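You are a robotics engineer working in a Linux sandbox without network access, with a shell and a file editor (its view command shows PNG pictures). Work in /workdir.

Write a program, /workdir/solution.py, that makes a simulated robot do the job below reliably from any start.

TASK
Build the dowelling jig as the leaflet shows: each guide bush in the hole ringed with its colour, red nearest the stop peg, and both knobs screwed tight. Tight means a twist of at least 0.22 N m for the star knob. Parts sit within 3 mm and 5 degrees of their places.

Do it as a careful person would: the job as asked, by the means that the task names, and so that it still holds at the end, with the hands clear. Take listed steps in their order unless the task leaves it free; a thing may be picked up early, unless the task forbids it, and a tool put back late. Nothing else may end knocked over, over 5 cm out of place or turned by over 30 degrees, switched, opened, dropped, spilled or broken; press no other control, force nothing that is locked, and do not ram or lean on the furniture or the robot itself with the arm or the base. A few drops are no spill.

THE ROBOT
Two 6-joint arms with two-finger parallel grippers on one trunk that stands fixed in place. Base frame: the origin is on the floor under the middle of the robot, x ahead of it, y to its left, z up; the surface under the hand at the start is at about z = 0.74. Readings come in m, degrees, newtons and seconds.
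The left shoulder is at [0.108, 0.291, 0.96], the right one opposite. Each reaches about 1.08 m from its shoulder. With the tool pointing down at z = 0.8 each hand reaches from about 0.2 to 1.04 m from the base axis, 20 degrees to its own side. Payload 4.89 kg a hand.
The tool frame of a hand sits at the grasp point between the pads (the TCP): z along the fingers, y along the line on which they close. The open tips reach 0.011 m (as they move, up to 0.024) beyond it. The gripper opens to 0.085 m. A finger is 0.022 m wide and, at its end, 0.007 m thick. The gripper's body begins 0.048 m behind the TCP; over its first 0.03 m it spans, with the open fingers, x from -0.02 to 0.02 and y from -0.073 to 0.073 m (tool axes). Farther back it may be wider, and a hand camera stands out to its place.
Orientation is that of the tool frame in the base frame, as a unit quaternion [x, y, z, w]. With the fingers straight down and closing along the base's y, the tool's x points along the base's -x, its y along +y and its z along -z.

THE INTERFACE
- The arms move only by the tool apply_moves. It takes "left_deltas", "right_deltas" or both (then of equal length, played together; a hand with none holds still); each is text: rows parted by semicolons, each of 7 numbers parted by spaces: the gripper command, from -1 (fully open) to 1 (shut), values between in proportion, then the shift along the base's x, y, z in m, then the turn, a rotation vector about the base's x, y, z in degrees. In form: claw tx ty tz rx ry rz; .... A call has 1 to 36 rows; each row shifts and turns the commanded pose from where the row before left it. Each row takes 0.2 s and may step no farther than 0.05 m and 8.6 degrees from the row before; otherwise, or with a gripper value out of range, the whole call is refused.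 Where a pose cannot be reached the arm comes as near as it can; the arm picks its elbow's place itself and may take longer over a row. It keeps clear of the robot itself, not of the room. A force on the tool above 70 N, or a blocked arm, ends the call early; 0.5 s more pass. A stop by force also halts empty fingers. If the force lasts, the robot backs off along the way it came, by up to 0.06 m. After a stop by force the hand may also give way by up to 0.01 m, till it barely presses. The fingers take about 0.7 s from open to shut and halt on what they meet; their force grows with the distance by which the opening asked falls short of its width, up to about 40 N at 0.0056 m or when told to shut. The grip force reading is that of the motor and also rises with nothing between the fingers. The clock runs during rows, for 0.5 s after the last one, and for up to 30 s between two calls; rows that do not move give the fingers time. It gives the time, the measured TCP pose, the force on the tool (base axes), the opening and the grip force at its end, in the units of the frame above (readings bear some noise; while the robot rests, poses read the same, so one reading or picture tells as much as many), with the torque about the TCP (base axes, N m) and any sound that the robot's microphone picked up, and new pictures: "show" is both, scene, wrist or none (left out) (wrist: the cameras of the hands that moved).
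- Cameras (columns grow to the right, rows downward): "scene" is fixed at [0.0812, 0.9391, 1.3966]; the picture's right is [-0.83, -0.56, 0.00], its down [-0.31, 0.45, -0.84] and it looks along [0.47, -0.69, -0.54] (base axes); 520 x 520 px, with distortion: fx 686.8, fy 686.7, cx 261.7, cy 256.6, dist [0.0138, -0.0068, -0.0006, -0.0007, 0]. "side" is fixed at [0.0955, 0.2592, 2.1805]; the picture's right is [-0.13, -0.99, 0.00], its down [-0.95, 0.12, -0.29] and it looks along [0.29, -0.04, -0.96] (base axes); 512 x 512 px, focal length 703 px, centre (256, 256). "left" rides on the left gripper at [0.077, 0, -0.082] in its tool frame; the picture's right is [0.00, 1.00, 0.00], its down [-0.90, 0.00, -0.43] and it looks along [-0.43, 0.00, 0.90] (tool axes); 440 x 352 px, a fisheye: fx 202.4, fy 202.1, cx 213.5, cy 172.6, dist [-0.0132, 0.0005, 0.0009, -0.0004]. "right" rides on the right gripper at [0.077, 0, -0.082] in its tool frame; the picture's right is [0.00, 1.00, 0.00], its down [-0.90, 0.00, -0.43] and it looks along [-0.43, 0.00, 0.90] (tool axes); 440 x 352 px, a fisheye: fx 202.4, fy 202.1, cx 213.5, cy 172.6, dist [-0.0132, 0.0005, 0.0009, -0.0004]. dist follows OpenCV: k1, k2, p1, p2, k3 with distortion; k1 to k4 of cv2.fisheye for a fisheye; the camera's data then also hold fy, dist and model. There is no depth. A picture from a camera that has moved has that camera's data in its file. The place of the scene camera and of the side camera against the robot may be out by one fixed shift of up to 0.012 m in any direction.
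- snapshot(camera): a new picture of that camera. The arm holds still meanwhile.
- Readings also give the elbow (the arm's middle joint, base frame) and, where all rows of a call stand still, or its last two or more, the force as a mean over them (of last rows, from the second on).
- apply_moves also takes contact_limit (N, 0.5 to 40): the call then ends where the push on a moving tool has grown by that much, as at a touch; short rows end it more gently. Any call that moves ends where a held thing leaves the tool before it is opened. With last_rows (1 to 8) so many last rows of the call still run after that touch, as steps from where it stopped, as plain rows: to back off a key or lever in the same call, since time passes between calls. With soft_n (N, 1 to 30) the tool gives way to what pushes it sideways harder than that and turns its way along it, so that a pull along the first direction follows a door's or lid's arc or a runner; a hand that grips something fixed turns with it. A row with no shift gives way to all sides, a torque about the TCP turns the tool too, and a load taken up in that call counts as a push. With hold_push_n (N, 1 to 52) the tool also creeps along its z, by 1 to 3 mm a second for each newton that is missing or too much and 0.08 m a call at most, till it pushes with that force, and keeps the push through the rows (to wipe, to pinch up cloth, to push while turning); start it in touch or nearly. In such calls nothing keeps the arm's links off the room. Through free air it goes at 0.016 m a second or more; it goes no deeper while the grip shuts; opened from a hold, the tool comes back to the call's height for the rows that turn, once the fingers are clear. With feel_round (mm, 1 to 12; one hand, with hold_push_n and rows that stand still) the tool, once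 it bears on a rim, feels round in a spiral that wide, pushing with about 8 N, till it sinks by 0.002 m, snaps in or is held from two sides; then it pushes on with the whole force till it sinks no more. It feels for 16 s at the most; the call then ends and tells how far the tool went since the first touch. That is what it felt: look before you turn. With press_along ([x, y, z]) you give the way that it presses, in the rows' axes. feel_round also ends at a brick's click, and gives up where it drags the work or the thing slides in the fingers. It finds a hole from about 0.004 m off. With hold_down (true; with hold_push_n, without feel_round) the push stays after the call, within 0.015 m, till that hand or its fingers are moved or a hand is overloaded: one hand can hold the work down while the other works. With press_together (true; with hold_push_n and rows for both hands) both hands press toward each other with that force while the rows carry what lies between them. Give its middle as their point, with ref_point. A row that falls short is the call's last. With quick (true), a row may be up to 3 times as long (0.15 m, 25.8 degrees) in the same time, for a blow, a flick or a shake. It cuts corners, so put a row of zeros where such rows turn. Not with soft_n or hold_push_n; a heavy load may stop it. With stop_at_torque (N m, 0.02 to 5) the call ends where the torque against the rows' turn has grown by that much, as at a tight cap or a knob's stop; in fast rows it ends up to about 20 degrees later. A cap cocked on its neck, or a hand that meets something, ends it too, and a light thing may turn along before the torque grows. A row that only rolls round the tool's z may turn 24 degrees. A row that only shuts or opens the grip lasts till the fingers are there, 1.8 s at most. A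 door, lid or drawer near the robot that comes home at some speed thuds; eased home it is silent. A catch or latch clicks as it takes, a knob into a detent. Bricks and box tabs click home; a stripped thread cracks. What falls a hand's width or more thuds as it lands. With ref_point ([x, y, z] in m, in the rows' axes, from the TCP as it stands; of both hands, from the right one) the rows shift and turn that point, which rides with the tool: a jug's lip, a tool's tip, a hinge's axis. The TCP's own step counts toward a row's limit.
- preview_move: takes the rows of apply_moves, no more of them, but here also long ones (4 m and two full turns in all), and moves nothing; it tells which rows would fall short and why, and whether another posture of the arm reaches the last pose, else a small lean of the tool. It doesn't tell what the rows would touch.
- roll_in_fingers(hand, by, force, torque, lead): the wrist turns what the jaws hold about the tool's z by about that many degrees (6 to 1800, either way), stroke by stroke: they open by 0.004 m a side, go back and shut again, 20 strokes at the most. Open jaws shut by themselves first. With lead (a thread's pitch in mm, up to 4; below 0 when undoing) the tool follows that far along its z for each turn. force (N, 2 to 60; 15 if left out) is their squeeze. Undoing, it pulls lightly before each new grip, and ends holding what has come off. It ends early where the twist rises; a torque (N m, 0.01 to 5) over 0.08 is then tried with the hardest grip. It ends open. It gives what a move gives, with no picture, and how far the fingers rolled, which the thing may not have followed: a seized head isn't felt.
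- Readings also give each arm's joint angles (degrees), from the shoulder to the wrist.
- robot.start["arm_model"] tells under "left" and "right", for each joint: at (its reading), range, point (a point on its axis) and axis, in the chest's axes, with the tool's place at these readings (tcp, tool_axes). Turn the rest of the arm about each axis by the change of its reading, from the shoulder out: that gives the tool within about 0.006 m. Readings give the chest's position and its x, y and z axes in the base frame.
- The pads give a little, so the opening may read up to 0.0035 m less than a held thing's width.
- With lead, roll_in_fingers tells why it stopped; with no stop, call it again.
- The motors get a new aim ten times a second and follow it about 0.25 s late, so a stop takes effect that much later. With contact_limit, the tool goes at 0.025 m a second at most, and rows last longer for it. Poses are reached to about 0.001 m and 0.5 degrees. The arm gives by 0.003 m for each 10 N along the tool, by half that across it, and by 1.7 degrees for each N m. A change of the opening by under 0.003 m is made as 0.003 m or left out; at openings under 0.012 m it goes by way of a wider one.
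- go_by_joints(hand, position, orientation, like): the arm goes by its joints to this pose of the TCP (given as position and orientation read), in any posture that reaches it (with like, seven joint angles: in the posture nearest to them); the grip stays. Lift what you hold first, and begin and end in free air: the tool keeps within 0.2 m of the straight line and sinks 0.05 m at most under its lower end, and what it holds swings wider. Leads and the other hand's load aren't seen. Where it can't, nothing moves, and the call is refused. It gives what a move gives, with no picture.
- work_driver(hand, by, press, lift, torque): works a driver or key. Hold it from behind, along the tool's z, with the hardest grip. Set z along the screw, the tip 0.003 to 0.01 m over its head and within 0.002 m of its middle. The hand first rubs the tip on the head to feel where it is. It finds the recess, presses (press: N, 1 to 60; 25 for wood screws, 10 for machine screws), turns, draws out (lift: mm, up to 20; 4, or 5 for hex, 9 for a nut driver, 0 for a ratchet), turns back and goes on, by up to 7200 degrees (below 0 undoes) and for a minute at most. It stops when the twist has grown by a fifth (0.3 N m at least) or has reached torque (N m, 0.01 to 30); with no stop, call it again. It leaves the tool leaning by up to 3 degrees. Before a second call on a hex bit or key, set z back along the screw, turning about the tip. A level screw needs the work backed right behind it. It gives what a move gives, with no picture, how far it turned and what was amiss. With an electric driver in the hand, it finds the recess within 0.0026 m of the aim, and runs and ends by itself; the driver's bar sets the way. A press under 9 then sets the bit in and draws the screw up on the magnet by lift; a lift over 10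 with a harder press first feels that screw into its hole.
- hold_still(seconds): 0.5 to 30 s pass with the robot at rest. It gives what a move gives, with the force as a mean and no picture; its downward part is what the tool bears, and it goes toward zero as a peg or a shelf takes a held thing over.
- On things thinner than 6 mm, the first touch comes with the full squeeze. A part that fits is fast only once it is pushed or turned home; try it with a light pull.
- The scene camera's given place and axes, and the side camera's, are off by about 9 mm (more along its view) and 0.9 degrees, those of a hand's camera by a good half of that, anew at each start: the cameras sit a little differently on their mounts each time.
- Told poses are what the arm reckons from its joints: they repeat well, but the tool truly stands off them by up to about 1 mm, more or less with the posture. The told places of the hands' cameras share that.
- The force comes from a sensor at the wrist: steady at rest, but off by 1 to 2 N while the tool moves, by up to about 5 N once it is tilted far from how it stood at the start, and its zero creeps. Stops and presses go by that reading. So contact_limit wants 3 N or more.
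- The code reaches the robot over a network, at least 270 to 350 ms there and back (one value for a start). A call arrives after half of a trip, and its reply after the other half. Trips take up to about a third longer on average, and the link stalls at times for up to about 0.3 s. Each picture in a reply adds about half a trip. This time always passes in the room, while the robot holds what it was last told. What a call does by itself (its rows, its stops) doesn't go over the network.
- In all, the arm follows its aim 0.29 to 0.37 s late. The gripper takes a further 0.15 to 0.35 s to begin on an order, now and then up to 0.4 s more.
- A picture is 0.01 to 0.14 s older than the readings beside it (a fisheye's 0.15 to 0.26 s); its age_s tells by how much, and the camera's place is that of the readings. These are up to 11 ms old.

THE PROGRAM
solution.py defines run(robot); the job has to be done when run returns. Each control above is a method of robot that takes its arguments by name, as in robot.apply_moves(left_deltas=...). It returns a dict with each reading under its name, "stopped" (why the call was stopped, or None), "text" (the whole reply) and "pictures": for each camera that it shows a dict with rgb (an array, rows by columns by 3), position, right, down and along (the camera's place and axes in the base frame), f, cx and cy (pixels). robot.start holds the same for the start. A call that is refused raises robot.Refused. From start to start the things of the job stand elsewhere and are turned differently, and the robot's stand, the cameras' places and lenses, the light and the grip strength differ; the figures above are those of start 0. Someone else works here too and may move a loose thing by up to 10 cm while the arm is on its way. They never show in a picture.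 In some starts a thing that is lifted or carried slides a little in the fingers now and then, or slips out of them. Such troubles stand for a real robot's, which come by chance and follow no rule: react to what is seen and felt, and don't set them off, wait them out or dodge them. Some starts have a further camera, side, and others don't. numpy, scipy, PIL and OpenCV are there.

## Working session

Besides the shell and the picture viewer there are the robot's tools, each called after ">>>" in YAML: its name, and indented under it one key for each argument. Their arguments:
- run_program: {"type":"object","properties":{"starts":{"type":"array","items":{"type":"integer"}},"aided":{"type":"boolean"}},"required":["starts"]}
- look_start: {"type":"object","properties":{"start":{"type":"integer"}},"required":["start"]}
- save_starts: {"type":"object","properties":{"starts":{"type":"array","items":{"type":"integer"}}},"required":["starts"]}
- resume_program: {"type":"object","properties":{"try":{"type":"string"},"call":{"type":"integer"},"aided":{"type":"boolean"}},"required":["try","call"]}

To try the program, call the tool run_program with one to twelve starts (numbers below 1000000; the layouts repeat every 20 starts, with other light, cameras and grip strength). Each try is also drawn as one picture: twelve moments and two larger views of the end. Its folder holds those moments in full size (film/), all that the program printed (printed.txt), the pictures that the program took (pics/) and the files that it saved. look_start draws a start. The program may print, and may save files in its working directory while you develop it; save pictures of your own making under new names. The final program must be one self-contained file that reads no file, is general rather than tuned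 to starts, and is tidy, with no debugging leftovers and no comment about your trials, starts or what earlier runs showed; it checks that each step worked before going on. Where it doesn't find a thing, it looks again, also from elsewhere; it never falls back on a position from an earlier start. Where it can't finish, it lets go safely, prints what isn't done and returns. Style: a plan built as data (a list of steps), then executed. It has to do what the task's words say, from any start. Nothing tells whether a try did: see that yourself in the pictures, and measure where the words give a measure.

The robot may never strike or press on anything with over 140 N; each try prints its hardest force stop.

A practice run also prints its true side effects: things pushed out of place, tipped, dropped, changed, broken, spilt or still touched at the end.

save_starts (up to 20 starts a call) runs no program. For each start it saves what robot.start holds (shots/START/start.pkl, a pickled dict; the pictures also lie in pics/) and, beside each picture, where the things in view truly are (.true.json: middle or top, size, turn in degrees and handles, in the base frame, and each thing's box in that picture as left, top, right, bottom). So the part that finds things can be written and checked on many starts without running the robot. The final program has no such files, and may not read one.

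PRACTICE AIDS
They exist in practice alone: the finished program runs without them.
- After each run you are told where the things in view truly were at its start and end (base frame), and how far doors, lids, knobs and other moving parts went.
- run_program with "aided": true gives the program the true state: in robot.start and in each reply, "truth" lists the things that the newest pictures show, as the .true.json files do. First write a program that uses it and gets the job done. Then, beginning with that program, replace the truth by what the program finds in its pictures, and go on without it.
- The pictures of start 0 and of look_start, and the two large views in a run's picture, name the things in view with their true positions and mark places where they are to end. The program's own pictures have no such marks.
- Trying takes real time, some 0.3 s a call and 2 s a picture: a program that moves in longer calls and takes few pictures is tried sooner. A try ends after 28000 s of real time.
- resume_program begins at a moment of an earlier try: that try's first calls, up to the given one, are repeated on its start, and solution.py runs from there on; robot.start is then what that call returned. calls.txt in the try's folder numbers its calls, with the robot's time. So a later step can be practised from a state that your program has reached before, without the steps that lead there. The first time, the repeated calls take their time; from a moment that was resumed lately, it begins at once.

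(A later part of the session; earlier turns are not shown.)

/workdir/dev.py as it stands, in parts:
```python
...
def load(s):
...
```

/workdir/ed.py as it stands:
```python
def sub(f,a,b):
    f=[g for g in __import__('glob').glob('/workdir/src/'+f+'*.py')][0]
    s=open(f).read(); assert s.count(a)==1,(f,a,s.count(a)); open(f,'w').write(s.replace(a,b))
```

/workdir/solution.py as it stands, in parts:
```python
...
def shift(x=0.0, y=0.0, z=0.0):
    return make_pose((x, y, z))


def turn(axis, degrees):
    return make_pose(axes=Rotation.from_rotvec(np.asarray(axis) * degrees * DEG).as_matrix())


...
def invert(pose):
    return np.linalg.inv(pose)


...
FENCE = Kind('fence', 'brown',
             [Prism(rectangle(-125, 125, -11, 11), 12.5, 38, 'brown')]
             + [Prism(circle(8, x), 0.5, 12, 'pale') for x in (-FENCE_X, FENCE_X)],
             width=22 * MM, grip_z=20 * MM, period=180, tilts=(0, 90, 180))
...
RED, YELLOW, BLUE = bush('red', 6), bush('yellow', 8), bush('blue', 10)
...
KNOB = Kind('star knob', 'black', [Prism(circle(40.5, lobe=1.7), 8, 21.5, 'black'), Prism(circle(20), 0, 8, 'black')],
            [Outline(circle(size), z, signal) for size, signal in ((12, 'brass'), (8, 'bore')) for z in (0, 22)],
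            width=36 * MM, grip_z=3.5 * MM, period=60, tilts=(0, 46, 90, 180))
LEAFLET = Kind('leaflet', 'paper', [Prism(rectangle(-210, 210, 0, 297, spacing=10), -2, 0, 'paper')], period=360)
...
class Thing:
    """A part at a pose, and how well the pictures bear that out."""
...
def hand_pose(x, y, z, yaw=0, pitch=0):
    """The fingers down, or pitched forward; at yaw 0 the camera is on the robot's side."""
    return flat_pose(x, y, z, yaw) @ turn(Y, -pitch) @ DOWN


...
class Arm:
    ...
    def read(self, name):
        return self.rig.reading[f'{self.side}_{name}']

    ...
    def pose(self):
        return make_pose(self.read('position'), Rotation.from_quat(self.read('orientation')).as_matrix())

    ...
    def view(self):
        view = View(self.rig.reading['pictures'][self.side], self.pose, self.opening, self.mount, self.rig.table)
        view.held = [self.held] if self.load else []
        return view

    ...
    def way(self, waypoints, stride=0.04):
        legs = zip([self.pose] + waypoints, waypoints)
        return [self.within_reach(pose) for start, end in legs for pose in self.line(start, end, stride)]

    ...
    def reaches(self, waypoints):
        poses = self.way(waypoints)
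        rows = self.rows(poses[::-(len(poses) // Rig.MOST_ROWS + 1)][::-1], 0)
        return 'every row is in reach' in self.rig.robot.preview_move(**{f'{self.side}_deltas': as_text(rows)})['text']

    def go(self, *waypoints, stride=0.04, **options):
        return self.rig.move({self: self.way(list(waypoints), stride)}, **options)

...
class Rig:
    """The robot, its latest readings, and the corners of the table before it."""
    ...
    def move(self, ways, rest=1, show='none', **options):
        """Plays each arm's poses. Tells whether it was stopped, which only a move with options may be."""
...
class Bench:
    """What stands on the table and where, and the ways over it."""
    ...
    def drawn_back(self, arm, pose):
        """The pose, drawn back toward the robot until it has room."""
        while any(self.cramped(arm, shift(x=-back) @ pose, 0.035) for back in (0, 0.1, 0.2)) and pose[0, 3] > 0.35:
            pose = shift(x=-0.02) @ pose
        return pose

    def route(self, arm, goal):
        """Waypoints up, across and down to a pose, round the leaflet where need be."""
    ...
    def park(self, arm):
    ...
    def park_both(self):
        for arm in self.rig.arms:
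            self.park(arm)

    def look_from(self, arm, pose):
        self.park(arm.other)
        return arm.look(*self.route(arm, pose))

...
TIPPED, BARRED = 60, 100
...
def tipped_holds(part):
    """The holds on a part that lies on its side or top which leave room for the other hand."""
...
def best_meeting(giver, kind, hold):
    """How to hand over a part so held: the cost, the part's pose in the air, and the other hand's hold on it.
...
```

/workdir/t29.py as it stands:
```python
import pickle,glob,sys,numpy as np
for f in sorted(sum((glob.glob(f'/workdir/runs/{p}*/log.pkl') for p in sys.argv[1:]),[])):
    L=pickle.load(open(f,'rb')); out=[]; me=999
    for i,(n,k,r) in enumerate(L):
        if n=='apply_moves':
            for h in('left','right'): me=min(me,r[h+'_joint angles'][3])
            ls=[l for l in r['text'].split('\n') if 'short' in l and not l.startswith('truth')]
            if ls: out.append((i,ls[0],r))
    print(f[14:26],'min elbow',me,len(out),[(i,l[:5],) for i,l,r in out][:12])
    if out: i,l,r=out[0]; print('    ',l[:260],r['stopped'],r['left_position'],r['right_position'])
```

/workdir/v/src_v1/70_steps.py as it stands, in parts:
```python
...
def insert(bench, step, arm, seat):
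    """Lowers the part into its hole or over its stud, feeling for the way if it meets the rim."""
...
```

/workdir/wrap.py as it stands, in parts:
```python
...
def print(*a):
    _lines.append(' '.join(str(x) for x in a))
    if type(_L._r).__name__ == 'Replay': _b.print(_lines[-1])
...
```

```bash
cd /workdir; grep -l "out of reach" runs/*/log.pkl | tr '\n' ' '; cat > chaos5.py <<'E'


# ---- dev: dry runs of all handovers
def _run(robot):
    bench = Bench(Rig(robot)); rig = bench.rig
    bench.leaflet = Thing(LEAFLET, shift(1.0, 0, 0.74))
    _un = Arm.unwind
    def un(s): print('   UNWIND', s.side, s.pose[:3, 3]); _un(s); print('     ->', s.pose[:3, 3], s.read('joint angles'))
    Arm.unwind = un
    bench.park_both()
    for giver in rig.arms:
        for kind in (RED, KNOB, FENCE):
            for lean in (180, 90):
                seen = set()
                for hold in tipped_holds(Thing(kind, turn(X, lean))):
                    cost, in_air, top = best_meeting(giver, kind, hold.pose)
                    giving, taking = in_air @ invert(invert(hold.pose)), in_air @ top.pose
                    key = tuple(np.round(np.r_[giving[:3, 3] * 50, giving[:3, 0] * 3, taking[:3, 0] * 3]))
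                    if key in seen or cost > 50: continue
                    seen.add(key); n = len(_L.log); taker = giver.other
                    giver.asked_opening = taker.asked_opening = 0.035
                    try:
                        giver.go(*bench.route(giver, hand_pose(0.6, giver.sign * 0.25, 0.95)))
                        giver.go(*bench.route(giver, giving))
                        taker.go(*bench.route(taker, taking @ shift(z=-0.1)), taking @ shift(z=-0.04 - 0.02))
                        giver.go(giver.pose @ shift(z=-BACK), stride=0.02)
                        taker.go(taker.pose @ shift(z=-0.02), stride=0.02)
                        bench.park(giver)
                        taker.go(*bench.route(taker, hand_pose(0.62, giver.sign * 0.15, 0.94, 60 * giver.sign)))
                        res = 'ok'
                    except Trouble as e:
                        res = f'{e} {len(_L.log) - n} ' + str([l[:200] for l in rig.reading['text'].split('\n') if 'short' in l and not l.startswith('truth')])
                    bench.park_both()
                    print(giver.side, kind.name, lean, round(cost, 2), giving[:3, 0], taking[:3, 0], res)
    print('done')
E
cat src/[0-9]*.py wrap.py chaos5.py > solution.py; echo "BACK = 0.035" >> solution.py; python3 -c "import solution"
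```

```text
runs/010_start57/log.pkl runs/011_start78/log.pkl runs/012_start83/log.pkl runs/012_start91/log.pkl runs/015_start127/log.pkl runs/015_start128/log.pkl runs/016_start129/log.pkl runs/016_start134/log.pkl runs/016_start135/log.pkl runs/016_start138/log.pkl runs/021_start131/log.pkl 
```

>>> run_program:
  starts: [14]

```text
start 14: the program ran to its end; ended at 946 s after 274 calls; force stops 0; side effects: none; picture: runs/022_start14/film.png
truly, at the start (base frame, m): black jig base middle [0.495, 0.01, 0.787], turned -90.0 degrees; stop peg middle [0.382, -0.101, 0.758], turned 85.0 degrees; cherry fence middle [0.284, 0.006, 0.759], turned 99.0 degrees; red guide bush middle [0.625, 0.114, 0.753], turned 154.0 degrees; yellow guide bush middle [0.708, 0.158, 0.753], turned -57.0 degrees; blue guide bush middle [0.518, 0.311, 0.753], turned -137.0 degrees; maple guide bar middle [0.459, 0.435, 0.749], turned 87.0 degrees; walnut spacer middle [0.622, 0.028, 0.757], turned 11.0 degrees; wide washer middle [0.37, -0.223, 0.763], turned -90.0 degrees; walnut spacer middle [0.462, -0.177, 0.757], turned 107.0 degrees; wide washer middle [0.37, -0.287, 0.763], turned -90.0 degrees; star knob middle [0.535, -0.263, 0.751], turned 106.0 degrees; star knob middle [0.436, -0.238, 0.751], turned -43.0 degrees; dowelling jig leaflet middle [0.807, -0.106, 0.873], turned -86.0 degrees
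truly, at the end (base frame, m): black jig base middle [0.495, 0.01, 0.787], turned -90.0 degrees; stop peg middle [0.382, -0.101, 0.758], turned 85.0 degrees; cherry fence middle [0.284, 0.006, 0.759], turned 99.0 degrees; red guide bush middle [0.625, 0.114, 0.753], turned 154.0 degrees; yellow guide bush middle [0.708, 0.158, 0.753], turned -57.0 degrees; blue guide bush middle [0.518, 0.311, 0.753], turned -137.0 degrees; maple guide bar middle [0.459, 0.435, 0.749], turned 87.0 degrees; walnut spacer middle [0.622, 0.028, 0.757], turned 11.0 degrees; wide washer middle [0.37, -0.223, 0.763], turned -90.0 degrees; walnut spacer middle [0.462, -0.177, 0.757], turned 107.0 degrees; wide washer middle [0.37, -0.287, 0.763], turned -90.0 degrees; star knob middle [0.535, -0.263, 0.751], turned 106.0 degrees; star knob middle [0.436, -0.238, 0.751], turned -43.0 degrees
done
```

```bash
cd /workdir; cat runs/022_start14/out.txt; python3 t29.py 010 011 012 015 022; python3 - <<'E'
import pickle,numpy as np
L=pickle.load(open('runs/022_start14/log.pkl','rb'))
for h in('left','right'):
    J=np.array([r[h+'_joint angles'] for n,k,r in L if h+'_joint angles' in r]); print(h,J.min(0),J.max(0))
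E
```

```text
left red bush 180 0.0 [-0.45 -0.21 -0.87] [-0.91 -0.42 -0.  ] ok
left red bush 90 0.1 [-0.    0.71 -0.71] [-1.  0. -0.] ok
left red bush 90 0.47 [-0.   -0.71  0.71] [-1.  0. -0.] ok
left star knob 180 0.19 [-0.78 -0.37 -0.5 ] [-0.91 -0.42  0.  ] ok
left star knob 180 0.17 [-0.45 -0.21 -0.87] [-0.91 -0.42 -0.  ] ok
left star knob 180 0.19 [-0.78 -0.37 -0.5 ] [-0.91 -0.42  0.  ] ok
left star knob 90 0.26 [-0.    0.71 -0.71] [-1.  0. -0.] ok
left star knob 90 0.65 [-0.   -0.71  0.71] [-1.  0. -0.] ok
left fence 180 0.19 [-0.91 -0.42  0.  ] [-0.91 -0.42 -0.  ] ok
left fence 180 0.42 [0.91 0.42 0.  ] [-0.91 -0.42 -0.  ] ok
left fence 180 0.5 [0.91 0.42 0.  ] [-0.91 -0.42 -0.  ] ok
left fence 180 0.09 [-0.91 -0.42 -0.  ] [-0.91 -0.42 -0.  ] ok
left fence 90 0.09 [-1. -0. -0.] [-1.  0. -0.] ok
left fence 90 0.09 [-1. -0. -0.] [-1.  0. -0.] ok
left fence 90 1.36 [ 1. -0. -0.] [-1.  0. -0.] ok
left fence 90 0.03 [-1. -0. -0.] [-1.  0. -0.] ok
left fence 90 0.03 [-1. -0. -0.] [-1.  0. -0.] ok
right red bush 180 0.0 [-0.45  0.21 -0.87] [-0.91  0.42 -0.  ] ok
right red bush 90 0.1 [ 0.   -0.71 -0.71] [-1. -0. -0.] ok
right red bush 90 0.47 [0.   0.71 0.71] [-1. -0. -0.] ok
right star knob 180 0.19 [-0.78  0.37 -0.5 ] [-0.91  0.42  0.  ] ok
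right star knob 180 0.17 [-0.45  0.21 -0.87] [-0.91  0.42  0.  ] ok
right star knob 180 0.19 [-0.78  0.37 -0.5 ] [-0.91  0.42 -0.  ] ok
right star knob 90 0.26 [ 0.   -0.71 -0.71] [-1. -0. -0.] ok
right star knob 90 0.65 [0.   0.71 0.71] [-1. -0. -0.] ok
right fence 180 0.19 [-0.91  0.42  0.  ] [-0.91  0.42 -0.  ] ok
right fence 180 0.42 [ 0.91 -0.42 -0.  ] [-0.91  0.42 -0.  ] ok
right fence 180 0.5 [ 0.91 -0.42 -0.  ] [-0.91  0.42 -0.  ] ok
right fence 180 0.09 [-0.91  0.42  0.  ] [-0.91  0.42 -0.  ] ok
right fence 90 0.43 [-1.  0.  0.] [-1. -0. -0.] ok
right fence 90 0.43 [-1.  0.  0.] [-1. -0. -0.] ok
right fence 90 1.36 [ 1.  0. -0.] [-1. -0. -0.] ok
right fence 90 0.09 [-1.  0.  0.] [-1. -0. -0.] ok
right fence 90 0.09 [-1.  0.  0.] [-1. -0. -0.] ok
done
010_start48/ min elbow 61.4 0 []
010_start57/ min elbow 5.6 1 [(17, 'left ')]
     left hand out of reach, approached as far as the arm can: row 11 (row 11: joint 3 at its end (1 is at the shoulder); short by 0.008 m and 8.0 degrees) None [0.9486, 0.2984, 0.9391] [0.4002, -0.4793, 0.9998]
011_start60/ min elbow 62.0 0 []
011_start63/ min elbow 44.3 0 []
011_start65/ min elbow 60.9 0 []
011_start68/ min elbow 44.4 0 []
011_start77/ min elbow 22.7 0 []
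011_start78/ min elbow 2.9 2 [(14, 'left '), (15, 'left ')]
     left hand out of reach, approached as far as the arm can: row 15 (row 15: joint 3 at its end (1 is at the shoulder); short by 0.015 m and 1.0 degrees) None [0.9316, 0.6289, 0.943] [0.3998, -0.4798, 1.0001]
012_start80/ min elbow 32.0 0 []
012_start81/ min elbow 61.7 0 []
012_start82/ min elbow 71.3 0 []
012_start83/ min elbow 66.8 8 [(13, 'left '), (18, 'left '), (23, 'left '), (27, 'left '), (28, 'left '), (33, 'left '), (38, 'left '), (43, 'left ')]
     left hand out of reach, approached as far as the arm can: row 3 (row 3: the arm would meet the robot's body; short by 0.004 m and 0.0 degrees) None [0.2799, 0.2724, 0.7973] [0.4001, -0.48, 0.9998]
012_start89/ min elbow 52.9 0 []
012_start91/ min elbow 1.1 10 [(55, 'right'), (59, 'right'), (60, 'right'), (61, 'right'), (62, 'right'), (140, 'right'), (144, 'right'), (145, 'right'), (146, 'right'), (147, 'right')]
     right hand out of reach, approached as far as the arm can: row 2 (row 2: joint 3 at its end (1 is at the shoulder); short by 0.024 m and 0.0 degrees) None [0.3994, 0.4794, 1.0001] [0.694, 0.2129, 0.9395]
015_start127 min elbow 61.4 9 [(36, 'right'), (38, 'right'), (43, 'right'), (45, 'right'), (47, 'right'), (49, 'right'), (51, 'right'), (53, 'right'), (59, 'right')]
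     right hand out of reach, approached as far as the arm can: row 1 (row 1: the arm can't take that pose from this posture; short by 0.007 m and 2.0 degrees) None [0.4819, -0.0013, 1.0492] [0.417, -0.1512, 1.0461]
015_start128 min elbow 62.4 21 [(125, 'left '), (127, 'left '), (132, 'left '), (134, 'left '), (136, 'left '), (138, 'left '), (140, 'left '), (142, 'left '), (148, 'left '), (151, 'left '), (153, 'left '), (155, 'left ')]
     left hand out of reach, approached as far as the arm can: row 1 (row 1: the arm can't take that pose from this posture; short by 0.008 m and 2.0 degrees) None [0.4159, 0.1525, 1.0475] [0.4808, 0.0009, 1.0495]
022_start14/ min elbow 55.3 0 []
left [ -33.2  -22.     0.    55.3   26.9   19.4 -163.6] [ 35.9  45.7   0.  146.7 263.1  90.4 105.4]
right [ -33.3  -22.3    0.    55.5   27.2   19.4 -164.2] [ 35.9  45.6   0.  146.3 263.8  90.4 104.9]
```

```bash
cd /workdir; cat > /tmp/e2.py <<'E'
import sys; sys.path.insert(0,'/workdir')
from ed import sub
sub('60', '''    def look_with_both(self, x, y, z, yaw, pitch=0):''', '''    def glance(self, routes):
        """Views from where the arms get to on their routes, be it short of the ends."""
        try:
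            self.rig.move({arm: arm.way(route) for arm, route in routes.items()}, rest=3, show='wrist')
        except Stuck:
            self.rig.move({arm: [] for arm in routes}, rest=3, show='wrist')
        return [arm.view() for arm in routes]

    def look_with_both(self, x, y, z, yaw, pitch=0):''')
sub('60', '''        self.rig.move({arm: arm.way([pose]) for arm, pose in poses.items()}, rest=3, show='wrist')
        return [arm.view() for arm in self.rig.arms]
''', '''        return self.glance({arm: [pose] for arm, pose in poses.items()})
''')
sub('60', '''        return [self.look_from(arm, self.drawn_back(arm, pose)) for pose in poses]
''', '''        self.park(arm.other)
        return [view for pose in poses for view in self.glance({arm: self.route(arm, self.drawn_back(arm, pose))})]
''')
E
python3 /tmp/e2.py; sed 's/for kind in (RED, KNOB, FENCE)/for kind in (RED,)/; s/for lean in (180, 90)/for lean in (180,)/' chaos5.py > /tmp/c5.py; cat src/[0-9]*.py wrap.py /tmp/c5.py > solution.py; echo "BACK = 0.1" >> solution.py; python3 -c "import solution"
```

```text
(no output)
```

>>> run_program:
  starts: [14]

```text
start 14: the program ran to its end; ended at 64 s after 20 calls; force stops 0; side effects: none; picture: runs/023_start14/film.png
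truly, at the start (base frame, m): black jig base middle [0.495, 0.01, 0.787], turned -90.0 degrees; stop peg middle [0.382, -0.101, 0.758], turned 85.0 degrees; cherry fence middle [0.284, 0.006, 0.759], turned 99.0 degrees; red guide bush middle [0.625, 0.114, 0.753], turned 154.0 degrees; yellow guide bush middle [0.708, 0.158, 0.753], turned -57.0 degrees; blue guide bush middle [0.518, 0.311, 0.753], turned -137.0 degrees; maple guide bar middle [0.459, 0.435, 0.749], turned 87.0 degrees; walnut spacer middle [0.622, 0.028, 0.757], turned 11.0 degrees; wide washer middle [0.37, -0.223, 0.763], turned -90.0 degrees; walnut spacer middle [0.462, -0.177, 0.757], turned 107.0 degrees; wide washer middle [0.37, -0.287, 0.763], turned -90.0 degrees; star knob middle [0.535, -0.263, 0.751], turned 106.0 degrees; star knob middle [0.436, -0.238, 0.751], turned -43.0 degrees; dowelling jig leaflet middle [0.807, -0.106, 0.873], turned -86.0 degrees
truly, at the end (base frame, m): black jig base middle [0.495, 0.01, 0.787], turned -90.0 degrees; stop peg middle [0.382, -0.101, 0.758], turned 85.0 degrees; cherry fence middle [0.284, 0.006, 0.759], turned 99.0 degrees; red guide bush middle [0.625, 0.114, 0.753], turned 154.0 degrees; yellow guide bush middle [0.708, 0.158, 0.753], turned -57.0 degrees; blue guide bush middle [0.518, 0.311, 0.753], turned -137.0 degrees; maple guide bar middle [0.459, 0.435, 0.749], turned 87.0 degrees; walnut spacer middle [0.622, 0.028, 0.757], turned 11.0 degrees; wide washer middle [0.37, -0.223, 0.763], turned -90.0 degrees; walnut spacer middle [0.462, -0.177, 0.757], turned 107.0 degrees; wide washer middle [0.37, -0.287, 0.763], turned -90.0 degrees; star knob middle [0.535, -0.263, 0.751], turned 106.0 degrees; star knob middle [0.436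, -0.238, 0.751], turned -43.0 degrees
done
```

```bash
cd /workdir; cat runs/023_start14/out.txt
```

```text
   UNWIND left [0.42 0.15 1.05]
     -> [0.4  0.48 1.  ] [-32.8, -21.8, 0.0, 128.6, 106.9, 89.9, -33.0]
left red bush 180 0.0 [-0.45 -0.21 -0.87] [-0.91 -0.42 -0.  ] ok
   UNWIND right [ 0.42 -0.15  1.05]
     -> [ 0.4  -0.48  1.  ] [-32.7, -21.6, 0.0, 128.4, 106.7, 90.1, -32.9]
right red bush 180 0.0 [-0.45  0.21 -0.87] [-0.91  0.42 -0.  ] ok
done
```

```bash
cd /workdir; cat > chaos6.py <<'E'


# ---- dev: short arms, to force relays
_strain = strain
def strain(arm, point):
    return _strain(arm, point) + BARRED * (-arm.sign * point[1] > 0.09)
E
cat src/[0-9]*.py chaos6.py wrap.py > solution.py; python3 -c "import solution"
```

```text
(no output)
```

>>> run_program:
  starts: [140,142]
  aided: true

```text
start 140: the program ran to its end; ended at 1335 s after 275 calls; force stops 0; side effects: none; picture: runs/024_start140/film.png
truly, at the start (base frame, m): black jig base middle [0.581, 0.124, 0.787], turned 71.0 degrees; stop peg middle [0.474, 0.481, 0.758], turned -26.0 degrees; cherry fence middle [0.4, 0.228, 0.751], turned 100.0 degrees; red guide bush middle [0.748, 0.067, 0.753], turned -166.0 degrees; yellow guide bush middle [0.5, 0.379, 0.753], turned 116.0 degrees; blue guide bush middle [0.559, 0.43, 0.753], turned -159.0 degrees; maple guide bar middle [0.656, 0.492, 0.749], turned 74.0 degrees; walnut spacer middle [0.585, -0.206, 0.757], turned 157.0 degrees; wide washer middle [0.47, -0.123, 0.763], turned -90.0 degrees; walnut spacer middle [0.364, -0.015, 0.757], turned 139.0 degrees; wide washer middle [0.47, -0.187, 0.763], turned -90.0 degrees; star knob middle [0.708, -0.199, 0.751], turned -127.0 degrees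; star knob middle [0.679, -0.078, 0.751], turned 61.0 degrees; dowelling jig leaflet middle [0.885, 0.161, 0.873], turned -86.0 degrees
truly, at the end (base frame, m): black jig base middle [0.581, 0.124, 0.787], turned 71.0 degrees; stop peg middle [0.542, 0.062, 0.768], turned -150.0 degrees; cherry fence middle [0.54, -0.365, 0.759], turned -90.0 degrees; red guide bush middle [0.748, 0.067, 0.753], turned -166.0 degrees; yellow guide bush middle [0.5, 0.379, 0.753], turned 116.0 degrees; blue guide bush middle [0.559, 0.43, 0.753], turned -159.0 degrees; maple guide bar middle [0.656, 0.492, 0.749], turned 74.0 degrees; walnut spacer middle [0.585, -0.206, 0.757], turned 157.0 degrees; wide washer middle [0.47, -0.123, 0.763], turned -90.0 degrees; walnut spacer middle [0.364, -0.015, 0.757], turned 139.0 degrees; wide washer middle [0.47, -0.187, 0.763], turned -90.0 degrees; star knob middle [0.708, -0.199, 0.751], turned -127.0 degrees; star knob middle [0.679, -0.078, 0.751], turned 61.0 degrees
Trouble: only the other arm reaches the place of the fence. | Trouble: only the other arm reaches the place of the fence. | Trouble: only the other arm reaches the place of the fence. | Trouble: only the other arm reaches the place of the fence. | Trouble: only the other arm reaches the place of the fence. | Trouble: only the other arm reaches the place of the fence. | Trouble: only the other arm reaches the place of the fence. | Trouble: only the other arm reaches the place of the fence. | Trouble: only the other arm reaches the place of the fence. | Stopped, as the fence could not be fitted. | Not done: fence, first spacer, second spacer, guide bar, red bush, yellow bush, blue bush, first washer, second washer, first knob, second knob

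start 142: the program ran to its end; ended at 1329 s after 616 calls; force stops 0; side effects: none; picture: runs/024_start142/film.png
truly, at the start (base frame, m): black jig base middle [0.421, -0.102, 0.787], turned -177.0 degrees; stop peg middle [0.6, 0.066, 0.758], turned 2.0 degrees; cherry fence middle [0.433, 0.226, 0.764], turned 84.0 degrees; red guide bush middle [0.28, 0.089, 0.753], turned -44.0 degrees; yellow guide bush middle [0.589, 0.168, 0.753], turned -170.0 degrees; blue guide bush middle [0.548, 0.022, 0.753], turned 175.0 degrees; maple guide bar middle [0.656, 0.364, 0.749], turned 31.0 degrees; walnut spacer middle [0.425, -0.326, 0.757], turned 106.0 degrees; wide washer middle [0.37, -0.223, 0.763], turned -90.0 degrees; walnut spacer middle [0.401, -0.394, 0.757], turned 67.0 degrees; wide washer middle [0.37, -0.287, 0.763], turned -90.0 degrees; star knob middle [0.427, 0.019, 0.751], turned 11.0 degrees; star knob middle [0.553, -0.246, 0.751], turned -45.0 degrees; dowelling jig leaflet middle [0.785, -0.03, 0.873], turned -96.0 degrees
truly, at the end (base frame, m): black jig base middle [0.422, -0.097, 0.787], turned -179.0 degrees; stop peg middle [0.494, -0.111, 0.768], turned -27.0 degrees; cherry fence middle [0.423, -0.147, 0.771], turned -179.0 degrees; red guide bush middle [0.28, 0.089, 0.753], turned -44.0 degrees; yellow guide bush middle [0.589, 0.168, 0.753], turned -170.0 degrees; blue guide bush middle [0.548, 0.022, 0.753], turned 175.0 degrees; maple guide bar middle [0.656, 0.364, 0.749], turned 31.0 degrees; walnut spacer middle [0.527, -0.115, 0.781], turned -146.0 degrees; wide washer middle [0.37, -0.223, 0.763], turned -90.0 degrees; walnut spacer middle [0.324, -0.383, 0.757], turned 65.0 degrees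; wide washer middle [0.37, -0.287, 0.763], turned -90.0 degrees; star knob middle [0.427, 0.019, 0.751], turned 11.0 degrees; star knob middle [0.553, -0.246, 0.751], turned -45.0 degrees
Trouble: only the other arm reaches the place of the fence. | Trouble: the spacer is not where it was. | Trouble: the spacer is out of reach. | Trouble: the spacer is out of reach. | Trouble: the spacer is out of reach. | Trouble: the spacer is out of reach. | Trouble: the spacer is out of reach. | Trouble: the spacer is out of reach. | Trouble: the spacer is out of reach. | Trouble: the spacer is out of reach. | Stopped, as the second spacer could not be fitted. | Not done: second spacer, guide bar, red bush, yellow bush, blue bush, first washer, second washer, first knob, second knob
```

```bash
cd /workdir; grep -v "^  jig\|^  placed" runs/024_start140/out.txt | sed -n 14,70p | cut -c1-220; echo; grep -v "^  jig\|^  placed" runs/024_start142/out.txt | sed -n 14,200p | cut -c1-220 | awk '!/hold cost/ || n++<14' | head -90
```

```text
star knob [(0.71, array([ 708.2 , -199.53,  754.75]), 0), (0.66, array([679.31, -78.33, 754.75]), 0)]
stop peg [(0.96, array([473.85, 481.31, 765.  ]), 0)]
STOP PEG 14 68.9
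  hold cost 0.00 left 2 [ 0.    0.   43.06] 30
  seen 0.97 [ 0.36 -0.19] 0
  seen 0.94 [-0.    0.15] 0
  at [-0.26 -0.35  0.56] None
  grip 0.0196 31.0
  load 0.84 [-0.02  0.05  4.84] [-0.01  0.01 -0.  ] 0.0196
  load 0.84 [0.06 0.03 0.09] [-0.    0.05 -0.  ] 0.0196
  lowered [ 0.44  0.23 10.2 ] [-0.07 -0.17 -0.04] [0.4, 0.2, -0.5] -0.01 0.0196 ['stopped in rowhe tool changed by as much as was as']
  lowered [ 0.76  0.41 -1.9 ] [ 0.04 -0.2  -0.04] [0.5, -0.5, 0.4] 0.01 0.0196 []
  pushed [ 0.67  0.43 -2.  ] [ 0.06 -0.09 -0.04] [-1.1, -1.1, 11.6] 0.0 0.0196 []
FENCE 29 142.1
  hold cost 2.63 left -87 [-97.    14.78  25.25] 36
  seen 0.82 [-0.1   0.47] 90
  seen 0.84 [-0.64 -0.57] 90
  at [ 0.1   0.59 -0.02] None
  grip 0.0259 30.4
  load 0.65 [-0.84  0.08 -0.09] [0.01 0.68 0.51] 0.0259
  meet [-1.02 -0.55 -0.21] [0.32 0.04 0.07] None [14.0, 6.9, 0.0, 134.9, 155.6, 46.6, 19.6] [14.7, 15.5, 0.0, 123.3, 153.7, 46.9, 21.4]
  grip 0.022 30.4
Trouble: only the other arm reaches the place of the fence.
fence [(0.96, array([ 540.2 , -335.49,  765.25]), 0), (0.42, array([832.2 , 693.06, 751.  ]), 90)]
  again [(0.96, array([ 540.27, -335.29,  765.25]), 0), (0.33, array([405.89, 692.74, 751.  ]), 90), (0.15, array([353.4 , 487.77, 751.  ]), 90)]
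  hold cost 52.01 right -87 [25.   -0.   43.97] 32
  seen 0.88 [0.15 0.35] 0
  seen 0.96 [-0.08 -0.23] 0
  at [ 0.17 -0.25 -0.04] None
  grip 0.022 30.7
Trouble: only the other arm reaches the place of the fence.
fence [(0.96, array([ 539.95, -365.54,  765.25]), 0), (0.39, array([837.42, 692.61, 751.  ]), 90), (0.35, array([412.24, 693.17, 751.  ]), 90), (0.32, array([546.25, 685.8 , 752.75]), 180)]
  again [(0.95, array([ 540.1 , -365.22,  765.25]), 0), (0.26, array([365.15,  14.95, 751.  ]), 90), (0.12, array([ 508.41, -199.3 ,  752.75]), 180)]
  hold cost 52.01 right -83 [25.   -0.   43.97] 32
  seen 0.88 [ 0.3  -0.48] 0
  seen 0.97 [0.16 0.07] 0
  at [ 0.04 -0.24 -0.74] None
  grip 0.022 30.5
Trouble: only the other arm reaches the place of the fence.
fence [(0.94, array([ 540.32, -365.68,  765.25]), 0), (0.41, array([839.99, 693.61, 751.  ]), 90), (0.37, array([684.63, 698.72, 769.37]), 0)]
  again [(0.93, array([ 540.27, -365.28,  765.25]), 0), (0.17, array([ 574.71, -239.58,  764.96]), 2), (0.09, array([ 507.28, -289.98,  764.84]), 2)]
  hold cost 52.01 right -84 [25.   -0.   43.97] 32
  seen 0.84 [ 0.37 -0.64] 0
  seen 0.96 [0.06 0.54] 0
  at [0.67 0.21 0.46] None
  grip 0.022 31.0
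Trouble: only the other arm reaches the place of the fence.
fence [(0.96, array([ 539.78, -364.9 ,  765.25]), 0), (0.41, array([856.56, 692.84, 751.  ]), 90), (0.39, array([422.89, 688.97, 755.37]), 174), (0.32, array([561.15, 683.03, 752.75]), 180)]
  again [(0.95, array([ 539.82, -364.61,  765.25]), 0), (0.28, array([365.49,  14.16, 751.  ]), 90), (0.12, array([ 511.72, -198.73,  752.75]), 180)]
  hold cost 52.01 right -84 [25.   -0.   43.97] 32
  seen 0.85 [ 0.19 -0.62] 0
  seen 0.98 [0.42 0.1 ] 0
  at [-0.87 -0.21  0.46] None
  grip 0.022 30.8
Trouble: only the other arm reaches the place of the fence.
fence [(0.94, array([ 538.78, -366.71,  765.25]), 0), (0.45, array([495.43, 690.2 , 752.75]), 180)]
  again [(0.93, array([ 538.89, -366.46,  765.25]), 0), (0.16, array([352.92, 494.54, 751.  ]), 90), (0.15, array([ 570.45, -260.83,  764.84]), 3)]

STOP PEG 10 33.5
  hold cost 0.03 right -6 [ 0.    0.   43.06] 30
  seen 0.99 [0.7  0.83] 0
  seen 0.99 [0.07 0.13] 0
  at [-0.71 -0.12 -0.44] None
  grip 0.02 34.1
  load 0.84 [-0.05  0.11 -0.23] [-0.01 -0.03 -0.  ] 0.02
  load 0.82 [-0.02  0.17 -0.31] [-0.03 -0.04 -0.  ] 0.02
  lowered [-0.08  0.02 12.48] [-0.25  0.05 -0.01] [-0.4, -0.2, -0.4] -0.01 0.02 ['stopped in rowthe tool changed by as much as was a']
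  lowered [-0.3   0.02  0.78] [-0.25  0.05 -0.01] [-0.1, 0.3, 0.4] 0.02 0.02 ['stopped in rowthe tool changed by as much as was a']
  lowered [-0.3   0.02  0.78] [-0.25  0.05 -0.01] [-1.8, -0.7, 5.2] 0.02 0.02 []
  pushed [-0.26  0.15  0.78] [-0.25  0.05 -0.01] [-3.4, -1.7, 13.0] 0.02 0.02 []
FENCE 27 109.1
  hold cost 52.15 left -89 [25.   -0.   43.97] 32
  seen 0.95 [0.26 0.1 ] 0
  seen 0.93 [0.02 0.09] 0
  at [ 0.34  0.47 -0.05] None
  grip 0.0218 33.8
Trouble: only the other arm reaches the place of the fence.
fence [(0.96, array([628.52,  54.  , 765.25]), 0), (0.47, array([374.15, 587.6 , 769.41]), 0)]
  again [(0.94, array([628.59,  54.06, 765.25]), 0), (0.31, array([768.71, 587.89, 769.53]), 0), (0.09, array([582.9 , 218.98, 769.  ]), 90)]
  hold cost 0.12 right 59 [-25.     0.    43.97] 32
  seen 0.95 [0.73 0.8 ] 0
  seen 0.97 [-0.34  0.21] 0
  at [0.07 0.12 0.26] None
  grip 0.0218 33.9
  load 0.79 [-0.2   0.16  0.1 ] [0.02 0.37 0.11] 0.0218
  load 0.69 [ 0.66  0.06 -0.08] [ 0.01  1.24 -0.24] 0.0218
  lowered [-0.06 -0.14 -0.56] [-0.06  0.46  0.16] [0.3, 0.7, 3.1] 0.03 0.0218 []
  pushed [ 0.02 -0.14 -0.46] [-0.07  0.23  0.16] [-2.7, -0.6, 12.4] 0.04 0.0218 []
FIRST SPACER 69 293.1
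  hold cost 0.00 right -9 [ 0.   0.  45.6] 40
  seen 0.63 [-0.39  0.2 ] 0
  seen 0.57 [0.11 0.13] 0
  at [-0.62  0.41  0.5 ] None
  grip 0.03 33.5
  load 0.65 [-0.07 -0.12 -0.12] [ 0.   -0.02 -0.12] 0.03
  load 0.71 [-0.1   0.05 -0.48] [0.02 0.01 0.02] 0.03
  lowered [ 0.12 -0.63 68.09] [-0.23  0.15 -0.04] [-0.8, 0.7, 0.5] 0.02 0.03 ['stopped in rowthe tool changed by as much as was a']
  lowered [ 0.03 -0.57 67.99] [-0.08  0.11 -0.05] [-0.3, 0.7, 0.0] 0.01 0.03 ['stopped in rowthe tool changed by as much as was a']
  felt [ 0.49 -0.18 -2.21] [-0.12 -0.05 -1.1 ] [-0.3, 3.9, 8.6] 0.0 0.03 ['the right tool0.0001, 0.0003, -0.0029]']
SECOND SPACER 84 353.0
  hold cost 0.00 right 4 [ 0.   0.  45.6] 40
  seen 0.73 [-0.01 -0.02] 0
  seen 0.01 [ 4.33 -8.24] 0
Trouble: the spacer is not where it was.
spacer [(0.82, array([ 323.61, -382.72,  756.75]), 0), (0.33, array([618.27, 340.77, 774.75]), 0)]
  again [(0.81, array([ 323.79, -382.63,  756.75]), 0), (0.25, array([617.93, 342.3 , 774.75]), 0), (0.19, array([257.53, 594.7 , 755.  ]), 90)]
  hold cost 0.00 right -5 [ 0.   0.  45.6] 40
  hold cost 0.00 right 10 [ 0.   0.  45.6] 40
  hold cost 0.00 right -20 [ 0.   0.  45.6] 40
  hold cost 0.00 right 25 [ 0.   0.  45.6] 40
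  hold cost 0.00 right -35 [ 0.   0.  45.6] 40
  hold cost 0.00 right 40 [ 0.   0.  45.6] 40
  hold cost 0.00 right -50 [ 0.   0.  45.6] 40
  hold cost 0.00 right 55 [ 0.   0.  45.6] 40
  hold cost 0.01 right -65 [ 0.   0.  45.6] 40
Trouble: the spacer is out of reach.
spacer [(0.8, array([ 323.66, -382.6 ,  756.75]), 0), (0.32, array([618.26, 340.59, 774.75]), 0), (0.2, array([ 509.13, -121.57,  780.64]), 0)]
  again [(0.81, array([ 323.84, -382.75,  756.75]), 0), (0.27, array([618.02, 340.02, 774.75]), 0), (0.19, array([258.04, 594.75, 755.  ]), 90)]
Trouble: the spacer is out of reach.
spacer [(0.8, array([ 323.7 , -382.69,  756.75]), 0), (0.31, array([618.51, 340.46, 774.75]), 0), (0.21, array([ 509.25, -121.53,  780.64]), 0)]
  again [(0.82, array([ 323.81, -382.7 ,  756.75]), 0), (0.25, array([618.29, 339.81, 774.75]), 0), (0.17, array([258.41, 594.81, 755.  ]), 90)]
```

```bash
cd /workdir; python3 - <<'E'
import pickle,numpy as np,collections
L=pickle.load(open('runs/024_start142/log.pkl','rb'))
n0=0
for i,(n,k,r) in enumerate(L):
    if n=='preview_move' and i>84:
        n0+=1
        if n0<4 or n0 in (20,24,25,26,30,40,48): print(i,list(k),r['text'][:700].replace('\n',' | '))
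E
grep -c "hold cost" runs/024_start142/out.txt;  grep "hold cost" runs/024_start142/out.txt | sed -n 20,56p
```

```text
104 ['right_deltas'] right hand would fall short: row 8 (row 8: the arm would meet the robot's body; short by 0.025 m and 0.0 degrees; no clear posture reaches the last pose from here; it does with the tool turned by [-13.0, 7.0, 0.0] degrees about the base axes)
105 ['right_deltas'] right hand would fall short: row 8 (row 8: the arm would meet the robot's body; short by 0.025 m and 0.0 degrees; no clear posture reaches the last pose from here; it does with the tool turned by [-15.0, 3.0, 0.0] degrees about the base axes)
106 ['right_deltas'] right hand would fall short: row 10 (row 10: the arm would meet the robot's body; short by 0.025 m and 0.0 degrees; no clear posture reaches the last pose from here; it does with the tool turned by [-11.0, 10.0, 0.0] degrees about the base axes)
123 ['right_deltas'] right hand would fall short: row 19 (row 19: the arm would meet the robot's body; short by 0.025 m and 0.0 degrees; no clear posture reaches the last pose from here; it does with the tool turned by [8.0, -13.0, 0.0] degrees about the base axes)
127 ['right_deltas'] right hand would fall short: row 23 (row 23: the arm would meet the robot's body; short by 0.022 m and 0.0 degrees; no clear posture reaches the last pose from here; it does with the tool turned by [13.0, -7.0, 0.0] degrees about the base axes)
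128 ['left_deltas'] left hand would fall short: row 22 (row 22: the arm would meet the other arm; short by 0.039 m and 3.0 degrees; another posture of the arm reaches the last pose)
129 ['left_deltas'] left hand would fall short: row 22 (row 22: the arm would meet the other arm; short by 0.039 m and 3.0 degrees; another posture of the arm reaches the last pose)
133 ['left_deltas'] left hand would fall short: row 22 (row 22: the arm would meet the other arm; short by 0.039 m and 1.0 degrees; another posture of the arm reaches the last pose)
143 ['left_deltas'] left hand would fall short: row 22 (row 22: the arm would meet the other arm; short by 0.039 m and 2.0 degrees; another posture of the arm reaches the last pose)
151 ['left_deltas'] left hand would fall short: row 22 (row 22: the arm would meet the other arm; short by 0.039 m and 5.0 degrees; another posture of the arm reaches the last pose)
389
  hold cost 0.02 right -110 [ 0.   0.  45.6] 40
  hold cost 0.02 right 115 [ 0.   0.  45.6] 40
  hold cost 0.02 right -125 [ 0.   0.  45.6] 40
  hold cost 0.03 right 130 [ 0.   0.  45.6] 40
  hold cost 0.03 right -140 [ 0.   0.  45.6] 40
  hold cost 0.03 right 145 [ 0.   0.  45.6] 40
  hold cost 0.04 right -155 [ 0.   0.  45.6] 40
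  hold cost 0.04 right 160 [ 0.   0.  45.6] 40
  hold cost 100.04 right -170 [ 0.   0.  45.6] 40
  hold cost 100.05 right 175 [ 0.   0.  45.6] 40
  hold cost 202.19 left -1 [ 0.   0.  45.6] 40
  hold cost 202.19 left 14 [ 0.   0.  45.6] 40
  hold cost 202.19 left -16 [ 0.   0.  45.6] 40
  hold cost 202.19 left 29 [ 0.   0.  45.6] 40
  hold cost 202.19 left -31 [ 0.   0.  45.6] 40
  hold cost 202.19 left 44 [ 0.   0.  45.6] 40
  hold cost 202.19 left -46 [ 0.   0.  45.6] 40
  hold cost 202.20 left 59 [ 0.   0.  45.6] 40
  hold cost 202.20 left -61 [ 0.   0.  45.6] 40
  hold cost 202.20 left 74 [ 0.   0.  45.6] 40
  hold cost 202.20 left -76 [ 0.   0.  45.6] 40
  hold cost 202.20 left 89 [ 0.   0.  45.6] 40
  hold cost 202.20 left -91 [ 0.   0.  45.6] 40
  hold cost 202.21 left 104 [ 0.   0.  45.6] 40
  hold cost 202.21 left -106 [ 0.   0.  45.6] 40
  hold cost 202.21 left 119 [ 0.   0.  45.6] 40
  hold cost 202.21 left -121 [ 0.   0.  45.6] 40
  hold cost 202.22 left 134 [ 0.   0.  45.6] 40
  hold cost 202.22 left -136 [ 0.   0.  45.6] 40
  hold cost 202.23 left 149 [ 0.   0.  45.6] 40
  hold cost 202.23 left -151 [ 0.   0.  45.6] 40
  hold cost 302.23 left 164 [ 0.   0.  45.6] 40
  hold cost 302.23 left -166 [ 0.   0.  45.6] 40
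  hold cost 302.24 left 179 [ 0.   0.  45.6] 40
  hold cost 0.00 right -6 [ 0.   0.  45.6] 40
  hold cost 0.00 right 9 [ 0.   0.  45.6] 40
  hold cost 0.00 right -21 [ 0.   0.  45.6] 40
```

View /workdir/runs/024_start142/film.png

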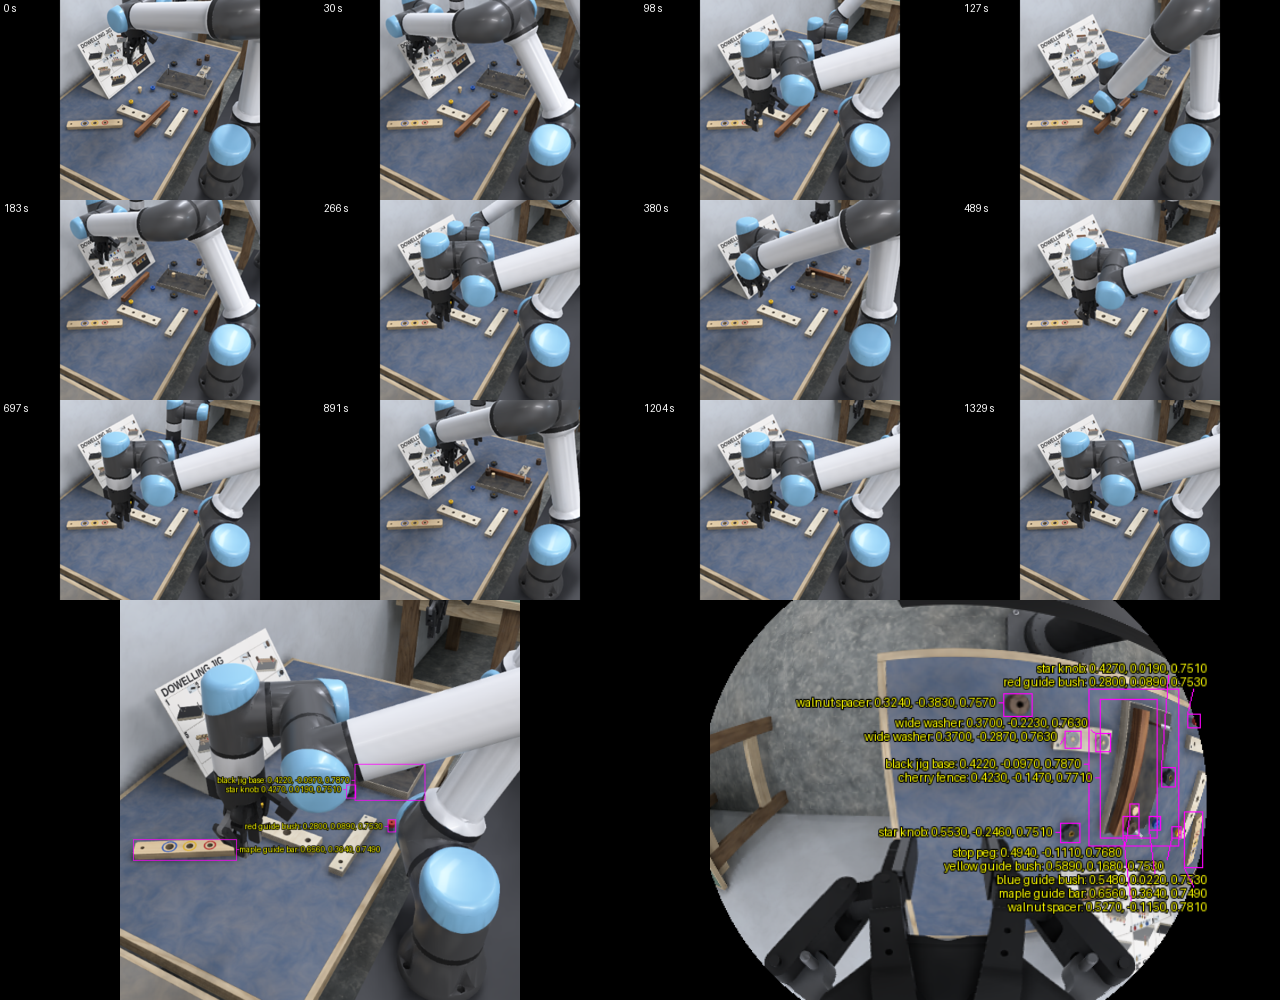

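```bash
cd /workdir; cat > chaos7.py <<'E'


# ---- dev: which slants reach near the shoulder
def _run(robot):
    bench = Bench(Rig(robot)); rig = bench.rig
    bench.leaflet = Thing(LEAFLET, shift(1.0, 0, 0.74))
    bench.park_both()
    arm = rig.right
    for x in (0.25, 0.28, 0.31, 0.34):
        for y in (-0.47, -0.41, -0.35, -0.29, -0.23):
            out = []
            for slant in (0, 20, 30, 40):
                s = ''
                for yaw in (-30, 0, 30, 60, 90):
                    tool = hand_pose(x, y, 0.745, yaw, -slant) @ shift(z=-0.022)
                    s += '+' if arm.reaches(bench.route(arm, tool @ shift(z=-0.07)) + [tool]) else '.'
                    if not slant: break
                out.append(s)
            print(x, y, out)
    print('done')
E
cat src/[0-9]*.py wrap.py chaos7.py > solution.py; python3 -c "import solution"; for r in runs/01[346]*; do grep -h "^leaflet" $r/out.txt; done | cut -c1-120
```

```text
leaflet 0.8155422482742297 [ 0.86 -0.1   0.74] [ 0.41 -0.62  1.07 -0.62  1.07  0.55  0.41  0.55]
leaflet 0.9249944532760467 [ 0.7  -0.06  0.74] [ 0.25 -0.62  0.92 -0.62  0.92  0.54  0.26  0.54]
leaflet 0.8053970417283908 [ 0.8  -0.04  0.74] [ 0.36  0.54  0.36 -0.62  1.02 -0.62  1.02  0.54]
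leaflet 0.7660960549878263 [0.81 0.   0.74] [ 0.41 -0.67  1.07 -0.67  1.07  0.49  0.41  0.49]
leaflet 0.7772459855207539 [0.81 0.02 0.74] [ 0.35  0.59  0.36 -0.57  1.02 -0.57  1.02  0.6 ]
leaflet 0.7662096547398737 [0.81 0.07 0.74] [ 0.35  0.64  0.35 -0.52  1.02 -0.52  1.02  0.64]
leaflet 0.8999124913809291 [ 0.77 -0.14  0.74] [ 0.36 -0.62  1.02 -0.62  1.02  0.54  0.36  0.54]
leaflet 0.7855972089781459 [ 0.82 -0.06  0.74] [ 0.35 -0.62  1.02 -0.62  1.02  0.54  0.36  0.54]
leaflet 0.7943967459124449 [ 0.81 -0.01  0.74] [ 0.36 -0.52  0.93 -0.52  0.93  0.64  0.36  0.64]
leaflet 0.8210665958874845 [0.75 0.09 0.74] [ 0.31 -0.57  0.87 -0.57  0.87  0.59  0.31  0.59]
leaflet 0.868582280476888 [ 0.71 -0.11  0.74] [ 0.26 -0.57  0.83 -0.57  0.83  0.59  0.26  0.59]
leaflet 0.7287910159250325 [0.86 0.   0.74] [ 0.41 -0.67  0.98 -0.67  0.98  0.49  0.41  0.49]
leaflet 0.7203862853720352 [ 0.91 -0.    0.74] [ 0.45 -0.58  1.03 -0.58  1.03  0.6   0.45  0.6 ]
leaflet 0.7764927049298902 [ 0.8  -0.03  0.74] [ 0.36 -0.62  0.92 -0.62  0.92  0.54  0.36  0.54]
leaflet 0.7543864169923388 [0.76 0.02 0.74] [ 0.31 -0.52  0.88 -0.52  0.88  0.64  0.31  0.64]
leaflet 0.6621674403253286 [0.84 0.09 0.74] [ 0.4  -0.52  0.96 -0.52  0.96  0.64  0.4   0.64]
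leaflet 0.7118076198586415 [0.81 0.02 0.74] [ 0.36 -0.57  0.93 -0.57  0.93  0.59  0.36  0.59]
leaflet 0.806801970836136 [ 0.88 -0.01  0.74] [ 0.4  -0.62  1.   -0.62  1.    0.54  0.4   0.54]
leaflet 0.8564996927152803 [ 0.71 -0.11  0.74] [ 0.26 -0.57  0.83 -0.57  0.83  0.59  0.26  0.59]
leaflet 0.7640222962772498 [0.86 0.01 0.74] [ 0.41 -0.67  0.98 -0.67  0.98  0.49  0.41  0.49]
leaflet 0.7718971109986744 [0.76 0.02 0.74] [ 0.31 -0.52  0.88 -0.52  0.88  0.64  0.31  0.64]
```

>>> run_program:
  starts: [14]

```text
start 14: the program ran to its end; ended at 110 s after 322 calls; force stops 0; side effects: none; picture: runs/025_start14/film.png
truly, at the start (base frame, m): black jig base middle [0.495, 0.01, 0.787], turned -90.0 degrees; stop peg middle [0.382, -0.101, 0.758], turned 85.0 degrees; cherry fence middle [0.284, 0.006, 0.759], turned 99.0 degrees; red guide bush middle [0.625, 0.114, 0.753], turned 154.0 degrees; yellow guide bush middle [0.708, 0.158, 0.753], turned -57.0 degrees; blue guide bush middle [0.518, 0.311, 0.753], turned -137.0 degrees; maple guide bar middle [0.459, 0.435, 0.749], turned 87.0 degrees; walnut spacer middle [0.622, 0.028, 0.757], turned 11.0 degrees; wide washer middle [0.37, -0.223, 0.763], turned -90.0 degrees; walnut spacer middle [0.462, -0.177, 0.757], turned 107.0 degrees; wide washer middle [0.37, -0.287, 0.763], turned -90.0 degrees; star knob middle [0.535, -0.263, 0.751], turned 106.0 degrees; star knob middle [0.436, -0.238, 0.751], turned -43.0 degrees; dowelling jig leaflet middle [0.807, -0.106, 0.873], turned -86.0 degrees
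truly, at the end (base frame, m): black jig base middle [0.495, 0.01, 0.787], turned -90.0 degrees; stop peg middle [0.382, -0.101, 0.758], turned 85.0 degrees; cherry fence middle [0.284, 0.006, 0.759], turned 99.0 degrees; red guide bush middle [0.625, 0.114, 0.753], turned 154.0 degrees; yellow guide bush middle [0.708, 0.158, 0.753], turned -57.0 degrees; blue guide bush middle [0.518, 0.311, 0.753], turned -137.0 degrees; maple guide bar middle [0.459, 0.435, 0.749], turned 87.0 degrees; walnut spacer middle [0.622, 0.028, 0.757], turned 11.0 degrees; wide washer middle [0.37, -0.223, 0.763], turned -90.0 degrees; walnut spacer middle [0.462, -0.177, 0.757], turned 107.0 degrees; wide washer middle [0.37, -0.287, 0.763], turned -90.0 degrees; star knob middle [0.535, -0.263, 0.751], turned 106.0 degrees; star knob middle [0.436, -0.238, 0.751], turned -43.0 degrees
done
```

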